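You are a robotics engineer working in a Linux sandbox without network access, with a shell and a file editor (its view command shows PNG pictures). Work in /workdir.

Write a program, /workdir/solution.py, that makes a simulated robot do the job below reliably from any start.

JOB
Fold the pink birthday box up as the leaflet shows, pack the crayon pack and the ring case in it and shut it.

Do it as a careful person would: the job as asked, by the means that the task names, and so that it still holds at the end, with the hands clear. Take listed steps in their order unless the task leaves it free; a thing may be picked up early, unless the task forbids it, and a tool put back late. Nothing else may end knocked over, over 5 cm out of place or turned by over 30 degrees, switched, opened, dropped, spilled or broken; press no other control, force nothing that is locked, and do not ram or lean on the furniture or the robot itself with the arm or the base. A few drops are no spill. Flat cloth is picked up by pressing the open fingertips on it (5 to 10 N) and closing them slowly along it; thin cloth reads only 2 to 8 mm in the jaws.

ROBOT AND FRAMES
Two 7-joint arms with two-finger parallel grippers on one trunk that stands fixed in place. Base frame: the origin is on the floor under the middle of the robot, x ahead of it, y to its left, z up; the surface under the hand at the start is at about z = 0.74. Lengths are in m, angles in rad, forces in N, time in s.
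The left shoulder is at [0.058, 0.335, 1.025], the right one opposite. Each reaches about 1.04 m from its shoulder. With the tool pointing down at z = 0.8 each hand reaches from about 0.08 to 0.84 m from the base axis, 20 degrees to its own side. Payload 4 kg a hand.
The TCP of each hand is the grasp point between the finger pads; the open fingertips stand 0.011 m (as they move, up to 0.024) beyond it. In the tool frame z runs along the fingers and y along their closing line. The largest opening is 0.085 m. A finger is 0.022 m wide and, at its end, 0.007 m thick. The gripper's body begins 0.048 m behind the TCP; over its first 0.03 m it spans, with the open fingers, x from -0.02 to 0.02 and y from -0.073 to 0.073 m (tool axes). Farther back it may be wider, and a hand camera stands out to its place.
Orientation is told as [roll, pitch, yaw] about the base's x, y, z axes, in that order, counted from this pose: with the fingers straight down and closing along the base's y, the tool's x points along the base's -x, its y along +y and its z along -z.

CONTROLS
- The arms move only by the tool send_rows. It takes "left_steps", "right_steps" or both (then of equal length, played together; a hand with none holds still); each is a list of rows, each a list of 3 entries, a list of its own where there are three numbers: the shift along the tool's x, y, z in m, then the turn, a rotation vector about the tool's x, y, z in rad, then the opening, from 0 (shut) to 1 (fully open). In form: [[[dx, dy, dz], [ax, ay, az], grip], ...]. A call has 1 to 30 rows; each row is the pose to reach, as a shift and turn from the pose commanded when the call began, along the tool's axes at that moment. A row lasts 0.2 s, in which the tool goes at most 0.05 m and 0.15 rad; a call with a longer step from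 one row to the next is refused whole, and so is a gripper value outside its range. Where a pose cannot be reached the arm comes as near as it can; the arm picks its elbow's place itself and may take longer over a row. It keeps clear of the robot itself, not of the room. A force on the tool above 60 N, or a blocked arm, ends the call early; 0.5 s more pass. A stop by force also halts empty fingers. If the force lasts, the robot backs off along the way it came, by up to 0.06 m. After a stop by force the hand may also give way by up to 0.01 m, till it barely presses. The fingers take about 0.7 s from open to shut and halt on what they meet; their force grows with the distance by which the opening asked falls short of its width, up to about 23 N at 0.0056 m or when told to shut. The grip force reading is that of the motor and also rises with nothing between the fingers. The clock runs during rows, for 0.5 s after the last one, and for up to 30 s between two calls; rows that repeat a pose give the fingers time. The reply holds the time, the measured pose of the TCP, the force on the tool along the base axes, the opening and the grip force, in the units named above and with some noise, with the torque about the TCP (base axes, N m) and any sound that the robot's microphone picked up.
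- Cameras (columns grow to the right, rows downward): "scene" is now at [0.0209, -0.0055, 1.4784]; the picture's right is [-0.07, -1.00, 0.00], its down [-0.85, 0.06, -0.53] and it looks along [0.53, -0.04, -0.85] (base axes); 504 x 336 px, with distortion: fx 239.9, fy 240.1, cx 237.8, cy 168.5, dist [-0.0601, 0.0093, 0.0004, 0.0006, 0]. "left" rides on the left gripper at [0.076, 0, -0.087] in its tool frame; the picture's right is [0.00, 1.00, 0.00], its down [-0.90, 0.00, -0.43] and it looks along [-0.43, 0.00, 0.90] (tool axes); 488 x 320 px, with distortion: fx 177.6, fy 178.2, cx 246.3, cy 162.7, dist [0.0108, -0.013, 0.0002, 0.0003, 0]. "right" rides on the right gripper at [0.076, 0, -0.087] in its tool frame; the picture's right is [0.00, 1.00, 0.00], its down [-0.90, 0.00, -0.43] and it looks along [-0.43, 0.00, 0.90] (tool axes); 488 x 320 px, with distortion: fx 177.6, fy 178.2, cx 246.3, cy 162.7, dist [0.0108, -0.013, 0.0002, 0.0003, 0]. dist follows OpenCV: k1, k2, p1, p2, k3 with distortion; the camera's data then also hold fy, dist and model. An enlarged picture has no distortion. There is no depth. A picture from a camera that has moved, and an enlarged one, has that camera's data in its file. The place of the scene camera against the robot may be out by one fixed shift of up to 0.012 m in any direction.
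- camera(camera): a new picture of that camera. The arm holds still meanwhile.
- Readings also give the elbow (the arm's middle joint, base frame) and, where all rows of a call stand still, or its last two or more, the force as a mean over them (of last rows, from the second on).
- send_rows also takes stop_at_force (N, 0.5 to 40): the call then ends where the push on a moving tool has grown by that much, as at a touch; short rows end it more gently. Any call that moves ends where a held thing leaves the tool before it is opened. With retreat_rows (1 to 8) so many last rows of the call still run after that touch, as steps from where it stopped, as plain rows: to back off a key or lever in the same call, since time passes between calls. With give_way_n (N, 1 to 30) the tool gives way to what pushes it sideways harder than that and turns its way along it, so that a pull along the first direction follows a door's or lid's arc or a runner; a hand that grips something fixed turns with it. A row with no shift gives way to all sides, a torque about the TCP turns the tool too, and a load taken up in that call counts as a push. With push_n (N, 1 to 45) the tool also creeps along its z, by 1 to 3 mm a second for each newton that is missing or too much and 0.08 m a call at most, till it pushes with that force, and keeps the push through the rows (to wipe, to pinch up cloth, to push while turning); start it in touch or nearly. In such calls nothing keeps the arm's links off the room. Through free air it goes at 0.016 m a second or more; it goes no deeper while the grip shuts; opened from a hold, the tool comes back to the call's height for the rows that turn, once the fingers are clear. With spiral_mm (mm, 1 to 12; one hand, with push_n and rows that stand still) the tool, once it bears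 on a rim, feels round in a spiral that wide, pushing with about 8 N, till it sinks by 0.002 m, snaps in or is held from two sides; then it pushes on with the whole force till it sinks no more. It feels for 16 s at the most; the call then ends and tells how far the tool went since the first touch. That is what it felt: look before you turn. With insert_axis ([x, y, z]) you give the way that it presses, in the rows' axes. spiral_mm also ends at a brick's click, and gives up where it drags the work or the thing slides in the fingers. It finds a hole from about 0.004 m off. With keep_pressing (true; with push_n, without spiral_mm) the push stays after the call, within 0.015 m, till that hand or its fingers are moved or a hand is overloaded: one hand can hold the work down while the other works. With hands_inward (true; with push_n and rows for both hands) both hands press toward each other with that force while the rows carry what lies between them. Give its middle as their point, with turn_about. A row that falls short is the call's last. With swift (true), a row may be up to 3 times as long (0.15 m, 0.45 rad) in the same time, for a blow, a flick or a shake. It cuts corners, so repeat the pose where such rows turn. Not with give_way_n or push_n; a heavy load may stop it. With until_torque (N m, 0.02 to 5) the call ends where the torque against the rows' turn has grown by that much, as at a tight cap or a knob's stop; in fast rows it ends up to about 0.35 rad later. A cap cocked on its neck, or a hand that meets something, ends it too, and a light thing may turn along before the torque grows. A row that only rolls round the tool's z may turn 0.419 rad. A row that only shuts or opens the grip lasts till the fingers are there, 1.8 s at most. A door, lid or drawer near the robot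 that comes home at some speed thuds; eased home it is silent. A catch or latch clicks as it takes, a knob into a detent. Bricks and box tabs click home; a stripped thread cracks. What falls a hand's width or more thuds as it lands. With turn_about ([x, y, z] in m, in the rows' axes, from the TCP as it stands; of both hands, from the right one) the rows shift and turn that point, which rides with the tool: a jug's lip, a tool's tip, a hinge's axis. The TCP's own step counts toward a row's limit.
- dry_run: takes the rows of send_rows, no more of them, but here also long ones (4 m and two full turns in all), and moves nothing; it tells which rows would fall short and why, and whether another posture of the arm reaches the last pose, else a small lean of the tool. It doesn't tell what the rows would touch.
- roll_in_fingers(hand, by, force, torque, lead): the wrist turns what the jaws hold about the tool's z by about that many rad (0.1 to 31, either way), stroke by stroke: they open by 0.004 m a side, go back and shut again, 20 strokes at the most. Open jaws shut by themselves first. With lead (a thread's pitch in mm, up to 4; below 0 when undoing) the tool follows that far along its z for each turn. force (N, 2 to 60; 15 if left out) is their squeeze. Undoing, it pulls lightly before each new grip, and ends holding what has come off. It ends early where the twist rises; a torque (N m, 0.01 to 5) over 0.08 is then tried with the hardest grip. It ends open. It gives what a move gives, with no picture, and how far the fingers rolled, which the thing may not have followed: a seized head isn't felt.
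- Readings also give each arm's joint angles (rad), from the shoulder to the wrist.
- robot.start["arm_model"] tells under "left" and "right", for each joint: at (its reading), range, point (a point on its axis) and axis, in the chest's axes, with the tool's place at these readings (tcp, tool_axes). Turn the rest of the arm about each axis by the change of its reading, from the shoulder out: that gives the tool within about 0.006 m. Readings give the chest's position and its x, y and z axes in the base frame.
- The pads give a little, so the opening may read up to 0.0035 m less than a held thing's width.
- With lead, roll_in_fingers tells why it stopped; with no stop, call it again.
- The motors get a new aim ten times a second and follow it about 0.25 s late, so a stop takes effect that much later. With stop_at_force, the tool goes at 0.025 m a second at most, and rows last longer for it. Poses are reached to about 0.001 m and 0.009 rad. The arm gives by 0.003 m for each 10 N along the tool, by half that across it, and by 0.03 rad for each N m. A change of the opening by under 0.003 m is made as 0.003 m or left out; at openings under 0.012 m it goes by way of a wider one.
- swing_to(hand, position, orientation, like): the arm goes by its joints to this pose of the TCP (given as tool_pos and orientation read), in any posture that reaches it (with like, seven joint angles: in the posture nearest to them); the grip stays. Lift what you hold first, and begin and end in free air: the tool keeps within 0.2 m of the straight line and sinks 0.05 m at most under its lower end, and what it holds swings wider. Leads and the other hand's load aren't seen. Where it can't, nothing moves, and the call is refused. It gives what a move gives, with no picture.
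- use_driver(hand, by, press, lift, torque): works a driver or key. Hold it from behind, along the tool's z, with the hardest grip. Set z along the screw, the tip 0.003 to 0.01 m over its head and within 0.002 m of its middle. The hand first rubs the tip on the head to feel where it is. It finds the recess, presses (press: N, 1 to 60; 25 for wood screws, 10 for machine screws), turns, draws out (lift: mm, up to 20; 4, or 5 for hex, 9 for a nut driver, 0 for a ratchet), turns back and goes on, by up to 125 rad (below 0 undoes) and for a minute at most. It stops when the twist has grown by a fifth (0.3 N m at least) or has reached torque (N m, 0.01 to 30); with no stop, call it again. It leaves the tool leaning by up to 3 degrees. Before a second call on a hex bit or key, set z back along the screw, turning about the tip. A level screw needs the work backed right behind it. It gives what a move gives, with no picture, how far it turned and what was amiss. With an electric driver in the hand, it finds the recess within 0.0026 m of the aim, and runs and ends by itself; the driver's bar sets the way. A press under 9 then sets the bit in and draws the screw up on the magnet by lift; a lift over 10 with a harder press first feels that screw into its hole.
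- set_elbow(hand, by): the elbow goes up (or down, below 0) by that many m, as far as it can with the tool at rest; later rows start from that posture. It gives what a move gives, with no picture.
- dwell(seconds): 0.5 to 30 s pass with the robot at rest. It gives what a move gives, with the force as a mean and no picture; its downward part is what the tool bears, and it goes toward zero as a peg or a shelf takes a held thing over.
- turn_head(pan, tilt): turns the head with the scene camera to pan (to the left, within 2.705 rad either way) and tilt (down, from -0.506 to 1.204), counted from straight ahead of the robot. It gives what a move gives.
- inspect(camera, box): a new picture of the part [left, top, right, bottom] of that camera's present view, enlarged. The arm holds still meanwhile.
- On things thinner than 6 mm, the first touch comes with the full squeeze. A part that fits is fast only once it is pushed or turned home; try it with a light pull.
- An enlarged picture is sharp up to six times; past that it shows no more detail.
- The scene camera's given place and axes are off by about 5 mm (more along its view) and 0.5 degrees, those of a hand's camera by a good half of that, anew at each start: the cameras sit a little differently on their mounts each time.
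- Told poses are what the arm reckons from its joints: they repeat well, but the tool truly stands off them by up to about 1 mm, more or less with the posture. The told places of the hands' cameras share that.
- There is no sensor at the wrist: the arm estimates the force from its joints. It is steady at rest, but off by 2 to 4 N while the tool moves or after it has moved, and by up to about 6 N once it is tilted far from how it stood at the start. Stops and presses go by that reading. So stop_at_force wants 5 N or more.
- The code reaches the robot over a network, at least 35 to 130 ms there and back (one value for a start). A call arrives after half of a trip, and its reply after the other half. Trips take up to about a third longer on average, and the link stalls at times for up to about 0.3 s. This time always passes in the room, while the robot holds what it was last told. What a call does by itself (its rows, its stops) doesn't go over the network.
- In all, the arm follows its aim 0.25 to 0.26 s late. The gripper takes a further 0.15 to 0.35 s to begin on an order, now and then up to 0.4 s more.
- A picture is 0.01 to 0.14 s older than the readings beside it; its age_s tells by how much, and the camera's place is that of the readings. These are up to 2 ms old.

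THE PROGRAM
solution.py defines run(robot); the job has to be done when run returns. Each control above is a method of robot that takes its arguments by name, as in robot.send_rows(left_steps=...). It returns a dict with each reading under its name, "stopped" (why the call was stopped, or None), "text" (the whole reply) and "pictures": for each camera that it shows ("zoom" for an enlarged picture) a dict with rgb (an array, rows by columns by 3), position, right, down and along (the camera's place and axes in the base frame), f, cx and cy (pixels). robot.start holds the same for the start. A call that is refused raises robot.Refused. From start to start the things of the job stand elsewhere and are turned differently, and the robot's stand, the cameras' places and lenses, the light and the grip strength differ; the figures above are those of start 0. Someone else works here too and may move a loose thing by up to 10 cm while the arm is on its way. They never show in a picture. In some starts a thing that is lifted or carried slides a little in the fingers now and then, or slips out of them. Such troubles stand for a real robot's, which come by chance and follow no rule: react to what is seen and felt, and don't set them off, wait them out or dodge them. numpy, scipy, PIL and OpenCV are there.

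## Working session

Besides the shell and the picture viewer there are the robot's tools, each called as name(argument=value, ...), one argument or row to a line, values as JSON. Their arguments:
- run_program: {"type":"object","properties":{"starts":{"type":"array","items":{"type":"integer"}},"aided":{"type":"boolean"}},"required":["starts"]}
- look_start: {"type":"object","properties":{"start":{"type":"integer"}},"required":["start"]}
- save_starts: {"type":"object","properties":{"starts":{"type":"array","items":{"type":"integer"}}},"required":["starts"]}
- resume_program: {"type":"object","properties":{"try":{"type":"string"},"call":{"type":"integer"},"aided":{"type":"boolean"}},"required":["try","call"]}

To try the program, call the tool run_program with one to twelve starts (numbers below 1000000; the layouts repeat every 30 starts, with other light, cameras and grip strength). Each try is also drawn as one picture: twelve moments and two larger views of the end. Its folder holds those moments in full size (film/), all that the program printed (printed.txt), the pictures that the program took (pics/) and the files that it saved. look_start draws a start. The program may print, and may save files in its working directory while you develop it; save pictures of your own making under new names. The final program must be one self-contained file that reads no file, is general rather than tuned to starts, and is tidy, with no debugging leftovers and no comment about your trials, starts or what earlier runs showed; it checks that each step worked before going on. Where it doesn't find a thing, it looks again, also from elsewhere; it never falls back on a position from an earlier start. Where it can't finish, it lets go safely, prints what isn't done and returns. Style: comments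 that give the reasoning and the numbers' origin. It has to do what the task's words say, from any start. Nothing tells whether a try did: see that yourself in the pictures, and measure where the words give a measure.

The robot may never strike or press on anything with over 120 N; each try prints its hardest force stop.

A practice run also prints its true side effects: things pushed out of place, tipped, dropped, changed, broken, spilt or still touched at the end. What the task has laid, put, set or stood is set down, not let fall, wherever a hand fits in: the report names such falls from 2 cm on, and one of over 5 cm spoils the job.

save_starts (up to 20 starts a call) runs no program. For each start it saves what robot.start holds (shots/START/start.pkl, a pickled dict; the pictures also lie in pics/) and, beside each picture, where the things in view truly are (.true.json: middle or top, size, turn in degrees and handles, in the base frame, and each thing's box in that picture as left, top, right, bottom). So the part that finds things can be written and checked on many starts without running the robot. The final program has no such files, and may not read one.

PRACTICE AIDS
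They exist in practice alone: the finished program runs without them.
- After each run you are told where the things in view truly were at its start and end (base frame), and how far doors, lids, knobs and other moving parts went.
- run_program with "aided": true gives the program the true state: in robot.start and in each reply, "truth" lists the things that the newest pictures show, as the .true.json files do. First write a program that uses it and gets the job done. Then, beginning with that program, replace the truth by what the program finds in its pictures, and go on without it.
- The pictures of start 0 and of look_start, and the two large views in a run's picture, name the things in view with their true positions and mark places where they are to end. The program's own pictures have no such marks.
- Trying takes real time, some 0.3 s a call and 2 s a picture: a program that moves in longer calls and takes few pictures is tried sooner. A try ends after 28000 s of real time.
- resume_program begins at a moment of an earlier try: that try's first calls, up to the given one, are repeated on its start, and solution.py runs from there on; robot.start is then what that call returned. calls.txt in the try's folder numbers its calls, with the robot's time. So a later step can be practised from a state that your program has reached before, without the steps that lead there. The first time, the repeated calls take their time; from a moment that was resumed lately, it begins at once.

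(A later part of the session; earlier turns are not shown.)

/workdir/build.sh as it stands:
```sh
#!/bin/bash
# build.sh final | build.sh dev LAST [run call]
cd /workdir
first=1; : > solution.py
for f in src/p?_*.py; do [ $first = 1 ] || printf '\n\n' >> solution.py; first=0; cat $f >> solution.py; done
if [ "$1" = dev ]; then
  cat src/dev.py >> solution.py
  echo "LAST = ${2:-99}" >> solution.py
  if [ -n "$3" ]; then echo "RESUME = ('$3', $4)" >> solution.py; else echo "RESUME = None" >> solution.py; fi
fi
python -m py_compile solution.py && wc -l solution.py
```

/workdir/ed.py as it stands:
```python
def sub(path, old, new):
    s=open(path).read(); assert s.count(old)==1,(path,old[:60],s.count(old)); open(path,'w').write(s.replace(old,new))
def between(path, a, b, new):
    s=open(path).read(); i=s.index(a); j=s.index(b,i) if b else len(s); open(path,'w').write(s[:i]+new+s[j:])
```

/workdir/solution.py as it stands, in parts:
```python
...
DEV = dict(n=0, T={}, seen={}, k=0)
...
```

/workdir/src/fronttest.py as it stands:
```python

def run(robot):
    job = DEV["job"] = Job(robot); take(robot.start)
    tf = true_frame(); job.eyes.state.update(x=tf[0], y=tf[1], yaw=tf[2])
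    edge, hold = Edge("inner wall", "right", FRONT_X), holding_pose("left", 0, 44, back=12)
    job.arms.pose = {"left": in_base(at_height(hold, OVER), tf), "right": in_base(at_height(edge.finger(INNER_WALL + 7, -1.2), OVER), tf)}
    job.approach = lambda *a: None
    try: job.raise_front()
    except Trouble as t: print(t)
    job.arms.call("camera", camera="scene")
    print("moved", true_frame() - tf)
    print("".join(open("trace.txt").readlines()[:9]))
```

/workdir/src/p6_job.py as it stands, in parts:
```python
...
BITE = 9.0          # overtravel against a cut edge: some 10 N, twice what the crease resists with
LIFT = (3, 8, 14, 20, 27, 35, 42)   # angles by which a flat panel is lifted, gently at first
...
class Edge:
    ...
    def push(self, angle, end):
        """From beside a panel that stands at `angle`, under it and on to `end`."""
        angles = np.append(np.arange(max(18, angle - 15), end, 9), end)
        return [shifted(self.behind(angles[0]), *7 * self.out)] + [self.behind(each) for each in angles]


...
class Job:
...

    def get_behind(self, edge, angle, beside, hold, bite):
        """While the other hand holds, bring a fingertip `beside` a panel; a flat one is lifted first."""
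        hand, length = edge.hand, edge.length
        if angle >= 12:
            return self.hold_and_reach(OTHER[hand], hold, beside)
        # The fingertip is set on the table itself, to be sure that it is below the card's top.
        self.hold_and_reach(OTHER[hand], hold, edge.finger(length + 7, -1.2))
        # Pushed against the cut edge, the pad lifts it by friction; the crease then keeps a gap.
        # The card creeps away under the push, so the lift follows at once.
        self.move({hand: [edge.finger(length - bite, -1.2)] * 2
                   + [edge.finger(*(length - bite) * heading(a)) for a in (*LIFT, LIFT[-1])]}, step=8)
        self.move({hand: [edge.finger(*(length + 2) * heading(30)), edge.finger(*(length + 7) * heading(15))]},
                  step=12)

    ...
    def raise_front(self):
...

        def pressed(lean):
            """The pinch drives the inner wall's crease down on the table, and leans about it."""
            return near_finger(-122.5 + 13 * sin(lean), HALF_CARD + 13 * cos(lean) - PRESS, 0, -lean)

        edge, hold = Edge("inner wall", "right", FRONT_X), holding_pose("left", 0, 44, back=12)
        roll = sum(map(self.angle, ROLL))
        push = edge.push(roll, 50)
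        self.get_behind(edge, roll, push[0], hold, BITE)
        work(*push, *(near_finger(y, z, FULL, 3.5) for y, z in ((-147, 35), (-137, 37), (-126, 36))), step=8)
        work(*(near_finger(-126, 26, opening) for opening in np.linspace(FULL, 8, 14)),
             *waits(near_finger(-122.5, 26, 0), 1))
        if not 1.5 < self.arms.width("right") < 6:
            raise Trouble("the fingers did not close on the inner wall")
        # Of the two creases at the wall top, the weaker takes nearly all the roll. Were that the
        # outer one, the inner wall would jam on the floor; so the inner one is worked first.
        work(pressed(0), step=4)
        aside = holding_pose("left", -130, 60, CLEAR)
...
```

resume_program(
  try="084_start225",
  call=146,
  aided=true,
)

```text
start 225: the program ran to its end; ended at 321 s after 7 calls; force stops 0; side effects: party box is still touched; picture: runs/089_start225/film.png
truly, at the start (base frame, m): pink birthday box middle [0.403, -0.077, 0.742], turned -120.0 degrees; crayon pack middle [0.473, -0.331, 0.748], turned -56.0 degrees; pink birthday box inside top [0.405, -0.078, 0.743], turned -120.0 degrees; ring case middle [0.607, 0.026, 0.753], turned -43.0 degrees; pink birthday box right lid wing middle [0.513, -0.252, 0.742], turned to -0.0 degrees (shut 90.0, open 0.0); pink birthday box right back ear middle [0.429, -0.216, 0.742], turned to -0.0 degrees (shut 90.0, open 0.0); pink birthday box lid middle [0.558, -0.167, 0.742], turned to 0.1 degrees (shut 90.0, open 0.0); pink birthday box lid flap middle [0.63, -0.208, 0.742], turned to -0.0 degrees (shut 90.0, open 0.0); pink birthday box left side middle [0.457, 0.015, 0.742], turned to -0.0 degrees (shut 90.0, open 0.0); pink birthday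 box back wall middle [0.483, -0.124, 0.742], turned to -0.0 degrees (shut 90.0, open 0.0); pink birthday box left front ear middle [0.377, 0.061, 0.742], turned to -0.0 degrees (shut 90.0, open 0.0); pink birthday box right side middle [0.349, -0.17, 0.742], turned to -0.0 degrees (shut 90.0, open 0.0); pink birthday box left back ear middle [0.536, -0.031, 0.742], turned to -0.0 degrees (shut 90.0, open 0.0); pink birthday box front wall middle [0.323, -0.031, 0.742], turned to -0.1 degrees (shut 90.0, open 0.0); pink birthday box left lid wing middle [0.609, -0.086, 0.742], turned to -0.0 degrees (shut 90.0, open 0.0); pink birthday box wall top middle [0.298, -0.017, 0.742], turned to -0.0 degrees (shut 90.0, open 0.0)
truly, at the end (base frame, m): pink birthday box middle [0.407, 0.008, 0.741], turned -118.0 degrees; crayon pack middle [0.473, -0.331, 0.748], turned -56.0 degrees; pink birthday box inside top [0.408, 0.008, 0.743], turned -118.0 degrees; ring case middle [0.598, 0.122, 0.753], turned -43.0 degrees; pink birthday box wall top middle [0.3, 0.066, 0.742], turned to 0.1 degrees (shut 90.0, open 0.0); pink birthday box left back ear middle [0.491, 0.026, 0.77], turned to 84.7 degrees (shut 90.0, open 0.0); pink birthday box back wall middle [0.488, -0.035, 0.741], turned to 0.2 degrees (shut 90.0, open 0.0); pink birthday box inner wall middle [0.275, 0.079, 0.742], turned to 0.2 degrees (shut 90.0, open 0.0); pink birthday box front wall middle [0.326, 0.052, 0.742], turned to 0.1 degrees (shut 90.0, open 0.0); pink birthday box right back ear middle [0.438, -0.072, 0.769], turned to 85.3 degrees (shut 90.0, open 0.0); pink birthday box right front ear middle [0.323, -0.009, 0.77], turned to 84.0 degrees (shut 90.0, open 0.0); pink birthday box left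 front ear middle [0.375, 0.088, 0.77], turned to 85.1 degrees (shut 90.0, open 0.0); pink birthday box left side middle [0.447, 0.082, 0.767], turned to 84.3 degrees (shut 90.0, open 0.0); pink birthday box right side middle [0.367, -0.066, 0.767], turned to 84.7 degrees (shut 90.0, open 0.0); pink birthday box lid middle [0.565, -0.076, 0.742], turned to -0.1 degrees (shut 90.0, open 0.0); pink birthday box left lid wing middle [0.613, 0.007, 0.742], turned to 0.1 degrees (shut 90.0, open 0.0)
truly, parts that move: pink birthday box right lid wing turns from 90 (shut) to 0 (open) degrees: -0 at the start, -0 to -0 on the way, 0 at the end; pink birthday box right back ear turns from 90 (shut) to 0 (open) degrees: -0 at the start, -0 to 85.4 on the way, 85.3 at the end; pink birthday box lid turns from 90 (shut) to 0 (open) degrees: 0.1 at the start, -0.1 to 0.1 on the way, -0.1 at the end; pink birthday box lid flap turns from 90 (shut) to 0 (open) degrees: -0 at the start, -0 to -0 on the way, -0 at the end; pink birthday box left side turns from 90 (shut) to 0 (open) degrees: -0 at the start, -0 to 84.4 on the way, 84.3 at the end; pink birthday box back wall turns from 90 (shut) to 0 (open) degrees: -0 at the start, -0 to 0.2 on the way, 0.2 at the end; pink birthday box left front ear turns from 90 (shut) to 0 (open) degrees: -0 at the start, -0 to 85.2 on the way, 85.1 at the end; pink birthday box right side turns from 90 (shut) to 0 (open) degrees: -0 at the start, -0 to 84.8 on the way, 84.7 at the end
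the fingers did not close on the inner wall
moved [ 3. -3.  0.]
1 307  l [ 1. 43. 18.] F[-2.  0.  1.] w0.0 r [   5. -138.   13.] F[-3.  2. -0.] w85.3 b@[ 404.   11.  742. -118.    0.] cp@[ 473. -331.  748.  -56.    0.] lbe=86 rbe=85 rfe=84 lfe=85 ls=84 rs=85 
2 308  l [ 0. 43.  6.] F[-4. -6. 20.] w0.0 r [   4. -139.    3.] F[-2.  3. -0.] w85.3 
3 311  l [ 1. 47.  6.] F[-2.  1. 18.] w0.0 r [   6. -120.   29.] F[-1. -9.  4.] w85.5 b@[ 407.    8.  741. -118.    0.] iw=12 wt=12 fw=4 
4 313  l [ 1. 47.  6.] F[-2.  1. 18.] w0.0 r [   5. -136.   17.] F[-2.  2.  1.] w85.3 iw=0 wt=0 fw=0 
5 316  l [ 1. 47.  6.] F[-2.  1. 19.] w0.0 r [  5. -84.  39.] F[-1.  2.  1.] w85.3 
6 321  l [ 1. 47.  6.] F[-2.  1. 19.] w0.0 r [   5. -123.   40.] F[-0.  1.  0.] w0.0 
7 0 camera
```

```bash
cd /workdir && python - <<'EOF'
from ed import sub
p='src/p6_job.py'
sub(p,"def get_behind(self, edge, angle, beside, hold, bite):","def get_behind(self, edge, angle, beside, hold, bite, lift=LIFT):")
sub(p,"for a in (*LIFT, LIFT[-1])]}, step=8)","for a in (*lift, lift[-1])]}, step=8)")
sub(p,'''        self.get_behind(edge, roll, push[0], hold, BITE)
''','''        # Two creases share this bend, so the lift has to go farther before they keep a gap.
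        self.get_behind(edge, roll, push[0], hold, BITE, (*LIFT, 50, 58, 66))
''')
EOF
./build.sh dev 13 && cat src/fronttest.py >> solution.py
```

```text
1809 solution.py
```

resume_program(
  try="084_start243",
  call=161,
  aided=true,
)

```text
start 243: the program ran to its end; ended at 364 s after 18 calls; force stops 0; side effects: party box is still touched; picture: runs/090_start243/film.png
truly, at the start (base frame, m): pink birthday box middle [0.486, -0.108, 0.741], turned -126.0 degrees; crayon pack middle [0.583, -0.314, 0.751], turned -54.0 degrees; pink birthday box inside top [0.488, -0.109, 0.743], turned -126.0 degrees; ring case middle [0.697, 0.009, 0.753], turned 78.0 degrees; drawing board case middle [0.657, 0.61, 0.75], turned -90.0 degrees; pink birthday box right lid wing middle [0.578, -0.292, 0.741], turned to -0.0 degrees (shut 90.0, open 0.0); pink birthday box right back ear middle [0.498, -0.248, 0.742], turned to 0.0 degrees (shut 90.0, open 0.0); drawing stylus middle [0.608, 0.83, 0.761], turned -90.0 degrees; screen frame middle [0.7, 0.395, 0.748], turned -10.0 degrees; pink birthday box lid flap middle [0.699, -0.261, 0.741], turned to 0.0 degrees (shut 90.0, open 0.0); pink birthday box lid middle [0.632, -0.212, 0.741], turned to 0.0 degrees (shut 90.0, open 0.0); pink birthday box right side middle [0.424, -0.195, 0.742], turned to 0.0 degrees (shut 90.0, open 0.0); eraser bar middle [0.68, 0.83, 0.768], turned 0.0 degrees; pink birthday box back wall middle [0.561, -0.162, 0.741], turned to -0.0 degrees (shut 90.0, open 0.0); parts rest middle [0.7, 0.83, 0.75], turned -90.0 degrees
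truly, at the end (base frame, m): pink birthday box middle [0.406, -0.018, 0.741], turned -118.0 degrees; crayon pack middle [0.488, -0.328, 0.748], turned -24.0 degrees; pink birthday box inside top [0.408, -0.019, 0.743], turned -118.0 degrees; pink birthday box left back ear middle [0.49, -0.001, 0.769], turned to 84.5 degrees (shut 90.0, open 0.0); pink birthday box back wall middle [0.488, -0.061, 0.741], turned to 0.2 degrees (shut 90.0, open 0.0); pink birthday box right back ear middle [0.437, -0.099, 0.77], turned to 86.9 degrees (shut 90.0, open 0.0); pink birthday box inner wall middle [0.316, 0.029, 0.808], turned to 47.0 degrees (shut 90.0, open 0.0); pink birthday box left side middle [0.445, 0.055, 0.767], turned to 86.2 degrees (shut 90.0, open 0.0); pink birthday box wall top middle [0.314, 0.03, 0.78], turned to 7.7 degrees (shut 90.0, open 0.0); pink birthday box right side middle [0.367, -0.094, 0.767], turned to 82.5 degrees (shut 90.0, open 0.0); pink birthday box front wall middle [0.331, 0.021, 0.76], turned to 45.0 degrees (shut 90.0, open 0.0); pink birthday box left front ear middle [0.373, 0.06, 0.769], turned to 83.4 degrees (shut 90.0, open 0.0); pink birthday box right front ear middle [0.323, -0.038, 0.771], turned to 87.3 degrees (shut 90.0, open 0.0); pink birthday box lid middle [0.565, -0.102, 0.742], turned to -0.2 degrees (shut 90.0, open 0.0); pink birthday box left lid wing middle [0.612, -0.018, 0.742], turned to 0.0 degrees (shut 90.0, open 0.0); pink birthday box right lid wing middle [0.523, -0.188, 0.742], turned to 0.0 degrees (shut 90.0, open 0.0)
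truly, parts that move: pink birthday box right lid wing turns from 90 (shut) to 0 (open) degrees: -0 at the start, -0 to -0 on the way, 0 at the end; pink birthday box right back ear turns from 90 (shut) to 0 (open) degrees: 0 at the start, 0 to 87 on the way, 86.9 at the end; pink birthday box lid flap turns from 90 (shut) to 0 (open) degrees: 0 at the start, 0 to 0 on the way, 0 at the end; pink birthday box lid turns from 90 (shut) to 0 (open) degrees: 0 at the start, -0.2 to 0.2 on the way, -0.2 at the end; pink birthday box right side turns from 90 (shut) to 0 (open) degrees: 0 at the start, 0 to 87 on the way, 82.5 at the end; pink birthday box back wall turns from 90 (shut) to 0 (open) degrees: -0 at the start, -0 to 3.3 on the way, 0.2 at the end; pink birthday box inner wall turns from 90 (shut) to 0 (open) degrees: -0 at the start, -0.1 to 128.3 on the way, 47 at the end; pink birthday box wall top turns from 90 (shut) to 0 (open) degrees: -0 at the start, -0 to 20.7 on the way, 7.7 at the end
moved [ 5. -3.  0.]
1 313  l [ 4. 44. 17.] F[ 1. -0. -2.] w0.0 r [  11. -138.   13.] F[-0. -0.  0.] w85.2 b@[ 401.  -15.  741. -118.    0.] cp@[ 488. -328.  748.  -24.    0.] rc@[697.   9. 753.  78.   0.] lbe=85 rbe=87 rfe=87 lfe=83 ls=86 rs=82 
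2 314  l [ 3. 45.  6.] F[-0. -5. 18.] w0.0 r [  12. -138.    2.] F[ 1. -1.  1.] w85.2 
3 318  l [ 4. 50.  6.] F[ 1.  2. 15.] w0.0 r [  12. -105.   43.] F[  3. -11.   8.] w85.6 b@[ 405.  -18.  741. -118.    0.] iw=34 wt=19 
4 319  l [ 4. 50.  6.] F[ 1.  2. 16.] w0.0 r [  12. -136.   17.] F[-0. -0.  2.] w85.2 iw=13 wt=5 
5 322  l [ 4. 50.  6.] F[ 1.  2. 16.] w0.0 r [ 10. -85.  40.] F[-0. -5.  3.] w85.2 iw=51 wt=21 fw=7 
6 327  l [ 4. 49.  6.] F[ 1.  1. 16.] w0.0 r [  11. -119.   39.] F[0. 4. 1.] w3.2 iw=61 wt=18 fw=10 
7 329  l [ 4. 49.  6.] F[ 0.  1. 16.] w0.0 r [  11. -120.   14.] F[ 7.  2. 23.] w3.2 iw=87 wt=3 fw=-0 
8 332  l [-127.   59.  114.] F[ 1.  1. -1.] w0.0 r [  11. -120.   13.] F[ 7.  2. 24.] w3.2 
9 338  r [  11. -113.   11.] F[ 8.  2. 26.] w3.2 iw=128
```

resume_program(
  try="084_start225",
  call=146,
  aided=true,
)

```text
start 225: the program ran to its end; ended at 358 s after 18 calls; force stops 0; side effects: party box is still touched; party box left back ear is still touched; picture: runs/091_start225/film.png
truly, at the start (base frame, m): pink birthday box middle [0.403, -0.077, 0.742], turned -120.0 degrees; crayon pack middle [0.473, -0.331, 0.748], turned -56.0 degrees; pink birthday box inside top [0.405, -0.078, 0.743], turned -120.0 degrees; ring case middle [0.607, 0.026, 0.753], turned -43.0 degrees; pink birthday box right lid wing middle [0.513, -0.252, 0.742], turned to -0.0 degrees (shut 90.0, open 0.0); pink birthday box right back ear middle [0.429, -0.216, 0.742], turned to -0.0 degrees (shut 90.0, open 0.0); pink birthday box lid middle [0.558, -0.167, 0.742], turned to 0.1 degrees (shut 90.0, open 0.0); pink birthday box lid flap middle [0.63, -0.208, 0.742], turned to -0.0 degrees (shut 90.0, open 0.0); pink birthday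 box left side middle [0.457, 0.015, 0.742], turned to -0.0 degrees (shut 90.0, open 0.0); pink birthday box back wall middle [0.483, -0.124, 0.742], turned to -0.0 degrees (shut 90.0, open 0.0); pink birthday box left front ear middle [0.377, 0.061, 0.742], turned to -0.0 degrees (shut 90.0, open 0.0); pink birthday box right side middle [0.349, -0.17, 0.742], turned to -0.0 degrees (shut 90.0, open 0.0); pink birthday box left back ear middle [0.536, -0.031, 0.742], turned to -0.0 degrees (shut 90.0, open 0.0); pink birthday box front wall middle [0.323, -0.031, 0.742], turned to -0.1 degrees (shut 90.0, open 0.0); pink birthday box left lid wing middle [0.609, -0.086, 0.742], turned to -0.0 degrees (shut 90.0, open 0.0); pink birthday box wall top middle [0.298, -0.017, 0.742], turned to -0.0 degrees (shut 90.0, open 0.0)
truly, at the end (base frame, m): pink birthday box middle [0.408, 0.008, 0.741], turned -118.0 degrees; crayon pack middle [0.473, -0.331, 0.748], turned -56.0 degrees; pink birthday box inside top [0.409, 0.007, 0.743], turned -118.0 degrees; ring case middle [0.598, 0.122, 0.753], turned -43.0 degrees; pink birthday box left back ear middle [0.492, 0.026, 0.77], turned to 85.6 degrees (shut 90.0, open 0.0); pink birthday box back wall middle [0.489, -0.036, 0.741], turned to 0.1 degrees (shut 90.0, open 0.0); pink birthday box inner wall middle [0.316, 0.057, 0.808], turned to 40.6 degrees (shut 90.0, open 0.0); pink birthday box right back ear middle [0.44, -0.072, 0.77], turned to 85.3 degrees (shut 90.0, open 0.0); pink birthday box left side middle [0.448, 0.082, 0.767], turned to 84.1 degrees (shut 90.0, open 0.0); pink birthday box wall top middle [0.316, 0.057, 0.781], turned to 8.4 degrees (shut 90.0, open 0.0); pink birthday box right side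 middle [0.368, -0.067, 0.767], turned to 84.0 degrees (shut 90.0, open 0.0); pink birthday box front wall middle [0.333, 0.047, 0.76], turned to 45.2 degrees (shut 90.0, open 0.0); pink birthday box left front ear middle [0.376, 0.087, 0.77], turned to 85.3 degrees (shut 90.0, open 0.0); pink birthday box right front ear middle [0.324, -0.01, 0.77], turned to 84.1 degrees (shut 90.0, open 0.0); pink birthday box lid middle [0.566, -0.077, 0.742], turned to -0.1 degrees (shut 90.0, open 0.0); pink birthday box left lid wing middle [0.614, 0.007, 0.742], turned to 0.1 degrees (shut 90.0, open 0.0)
truly, parts that move: pink birthday box right lid wing turns from 90 (shut) to 0 (open) degrees: -0 at the start, -0 to -0 on the way, 0 at the end; pink birthday box right back ear turns from 90 (shut) to 0 (open) degrees: -0 at the start, -0 to 85.4 on the way, 85.3 at the end; pink birthday box lid turns from 90 (shut) to 0 (open) degrees: 0.1 at the start, -0.1 to 0.1 on the way, -0.1 at the end; pink birthday box lid flap turns from 90 (shut) to 0 (open) degrees: -0 at the start, -0 to -0 on the way, -0 at the end; pink birthday box left side turns from 90 (shut) to 0 (open) degrees: -0 at the start, -0 to 84.8 on the way, 84.1 at the end; pink birthday box back wall turns from 90 (shut) to 0 (open) degrees: -0 at the start, -0 to 3.7 on the way, 0.1 at the end; pink birthday box left front ear turns from 90 (shut) to 0 (open) degrees: -0 at the start, -0 to 97.6 on the way, 85.3 at the end; pink birthday box right side turns from 90 (shut) to 0 (open) degrees: -0 at the start, -0 to 84.8 on the way, 84 at the end
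moved [ 4. -3.  0.]
1 307  l [ 1. 43. 18.] F[-2.  0.  1.] w0.0 r [   5. -138.   13.] F[-3.  2. -0.] w85.3 b@[ 404.   11.  742. -118.    0.] cp@[ 473. -331.  748.  -56.    0.] lbe=86 rbe=85 rfe=84 lfe=85 ls=84 rs=85 
2 308  l [ 0. 43.  6.] F[-4. -6. 20.] w0.0 r [   4. -139.    3.] F[-2.  3. -0.] w85.3 
3 312  l [ 1. 47.  6.] F[-2.  2. 18.] w0.0 r [   6. -107.   42.] F[ 0. -9. 10.] w85.5 b@[ 407.    8.  741. -118.    0.] iw=31 wt=20 
4 314  l [ 1. 47.  6.] F[-2.  1. 18.] w0.0 r [   5. -137.   17.] F[-0.  1. -0.] w85.3 iw=11 wt=6 
5 317  l [ 1. 47.  6.] F[-2.  2. 18.] w0.0 r [  5. -86.  40.] F[-2. -1.  2.] w85.3 iw=50 wt=22 fw=7 
6 322  l [ 1. 47.  6.] F[-2.  1. 19.] w0.0 r [   5. -119.   39.] F[-1.  6.  0.] w2.8 iw=60 wt=20 fw=10 
7 324  l [ 1. 47.  6.] F[-2.  1. 18.] w0.0 r [   5. -121.   14.] F[ 4.  6. 23.] w2.8 iw=86 wt=3 fw=-0 
8 326  l [-129.   58.  113.] F[-0. -0.  1.] w0.0 r [   5. -121.   14.] F[ 4.  6. 23.] w2.8 
9 332  r [   5. -114.   11.] F[ 5.  4. 22.] w3.2 b@[ 407.    9.  743. -118.    0.] iw=128
```

```bash
cd /workdir && python - <<'EOF'
from ed import sub
p='src/p6_job.py'
sub(p,"(*LIFT, 50, 58, 66))","(*LIFT, 50, 58, 66, 74))")
EOF
./build.sh final && cp solution.py /tmp/final_d.py && grep -c "DEV\|pickle\|truth" solution.py; awk 'length>120' solution.py | wc -l; diff /tmp/final_c.py solution.py
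```

```text
1707 solution.py
0
0
1324c1324
<         """While the other hand holds, lift a panel's edge, get behind it and push it over to `end`."""
---
>         """Get behind a panel, push it over to `end`, give the crease time to set and let it spring back."""
1326,1327d1325
<         length = edge.length
<         is_flat = self.angle(name) < 12
1329,1337c1327
<         # The fingertip is set on the table itself, to be sure that it is below the card's top.
<         self.hold_and_reach(OTHER[hand], hold, edge.finger(length + 7, -1.2) if is_flat else push[0])
<         if is_flat:
<             # Pushed against the cut edge, the pad lifts it by friction; the crease then keeps a gap.
<             # The card creeps away under the push, so the lift follows at once.
<             self.move({hand: [edge.finger(length - bite, -1.2)] * 2
<                        + [edge.finger(*(length - bite) * heading(a)) for a in (*LIFT, LIFT[-1])]}, step=8)
<             self.move({hand: [edge.finger(*(length + 2) * heading(30)), edge.finger(*(length + 7) * heading(15))]},
<                       step=12)
---
>         self.get_behind(edge, self.angle(name), push[0], hold, bite)
1341a1332,1345
>     def get_behind(self, edge, angle, beside, hold, bite, lift=LIFT):
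>         """While the other hand holds, bring a fingertip `beside` a panel; a flat one is lifted first."""
>         hand, length = edge.hand, edge.length
>         if angle >= 12:
>             return self.hold_and_reach(OTHER[hand], hold, beside)
>         # The fingertip is set on the table itself, to be sure that it is below the card's top.
>         self.hold_and_reach(OTHER[hand], hold, edge.finger(length + 7, -1.2))
>         # Pushed against the cut edge, the pad lifts it by friction; the crease then keeps a gap.
>         # The card creeps away under the push, so the lift follows at once.
>         self.move({hand: [edge.finger(length - bite, -1.2)] * 2
>                    + [edge.finger(*(length - bite) * heading(a)) for a in (*lift, lift[-1])]}, step=8)
>         self.move({hand: [edge.finger(*(length + 2) * heading(30)), edge.finger(*(length + 7) * heading(15))]},
>                   step=12)
> 
1438,1444c1442,1445
<         if roll < 12:
<             lift = [edge.finger(INNER_WALL + 7, -1.2)] + waits(edge.finger(INNER_WALL - BITE, -1.2), 0.4)
<             lift += [near_finger(*inner_wall_point(0, a, INNER_WALL - BITE, HALF_CARD, 0.5), FULL, 3.5) for a in LIFT]
<         else:
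<             lift = edge.push(roll, 50)
<         self.hold_and_reach("left", hold, lift[0])
<         work(*lift, *(near_finger(y, z, FULL, 3.5) for y, z in ((-147, 35), (-137, 37), (-126, 36))), step=8)
---
>         push = edge.push(roll, 50)
>         # Two creases share this bend, so the lift has to go farther before they keep a gap.
>         self.get_behind(edge, roll, push[0], hold, BITE, (*LIFT, 50, 58, 66, 74))
>         work(*push, *(near_finger(y, z, FULL, 3.5) for y, z in ((-147, 35), (-137, 37), (-126, 36))), step=8)
```

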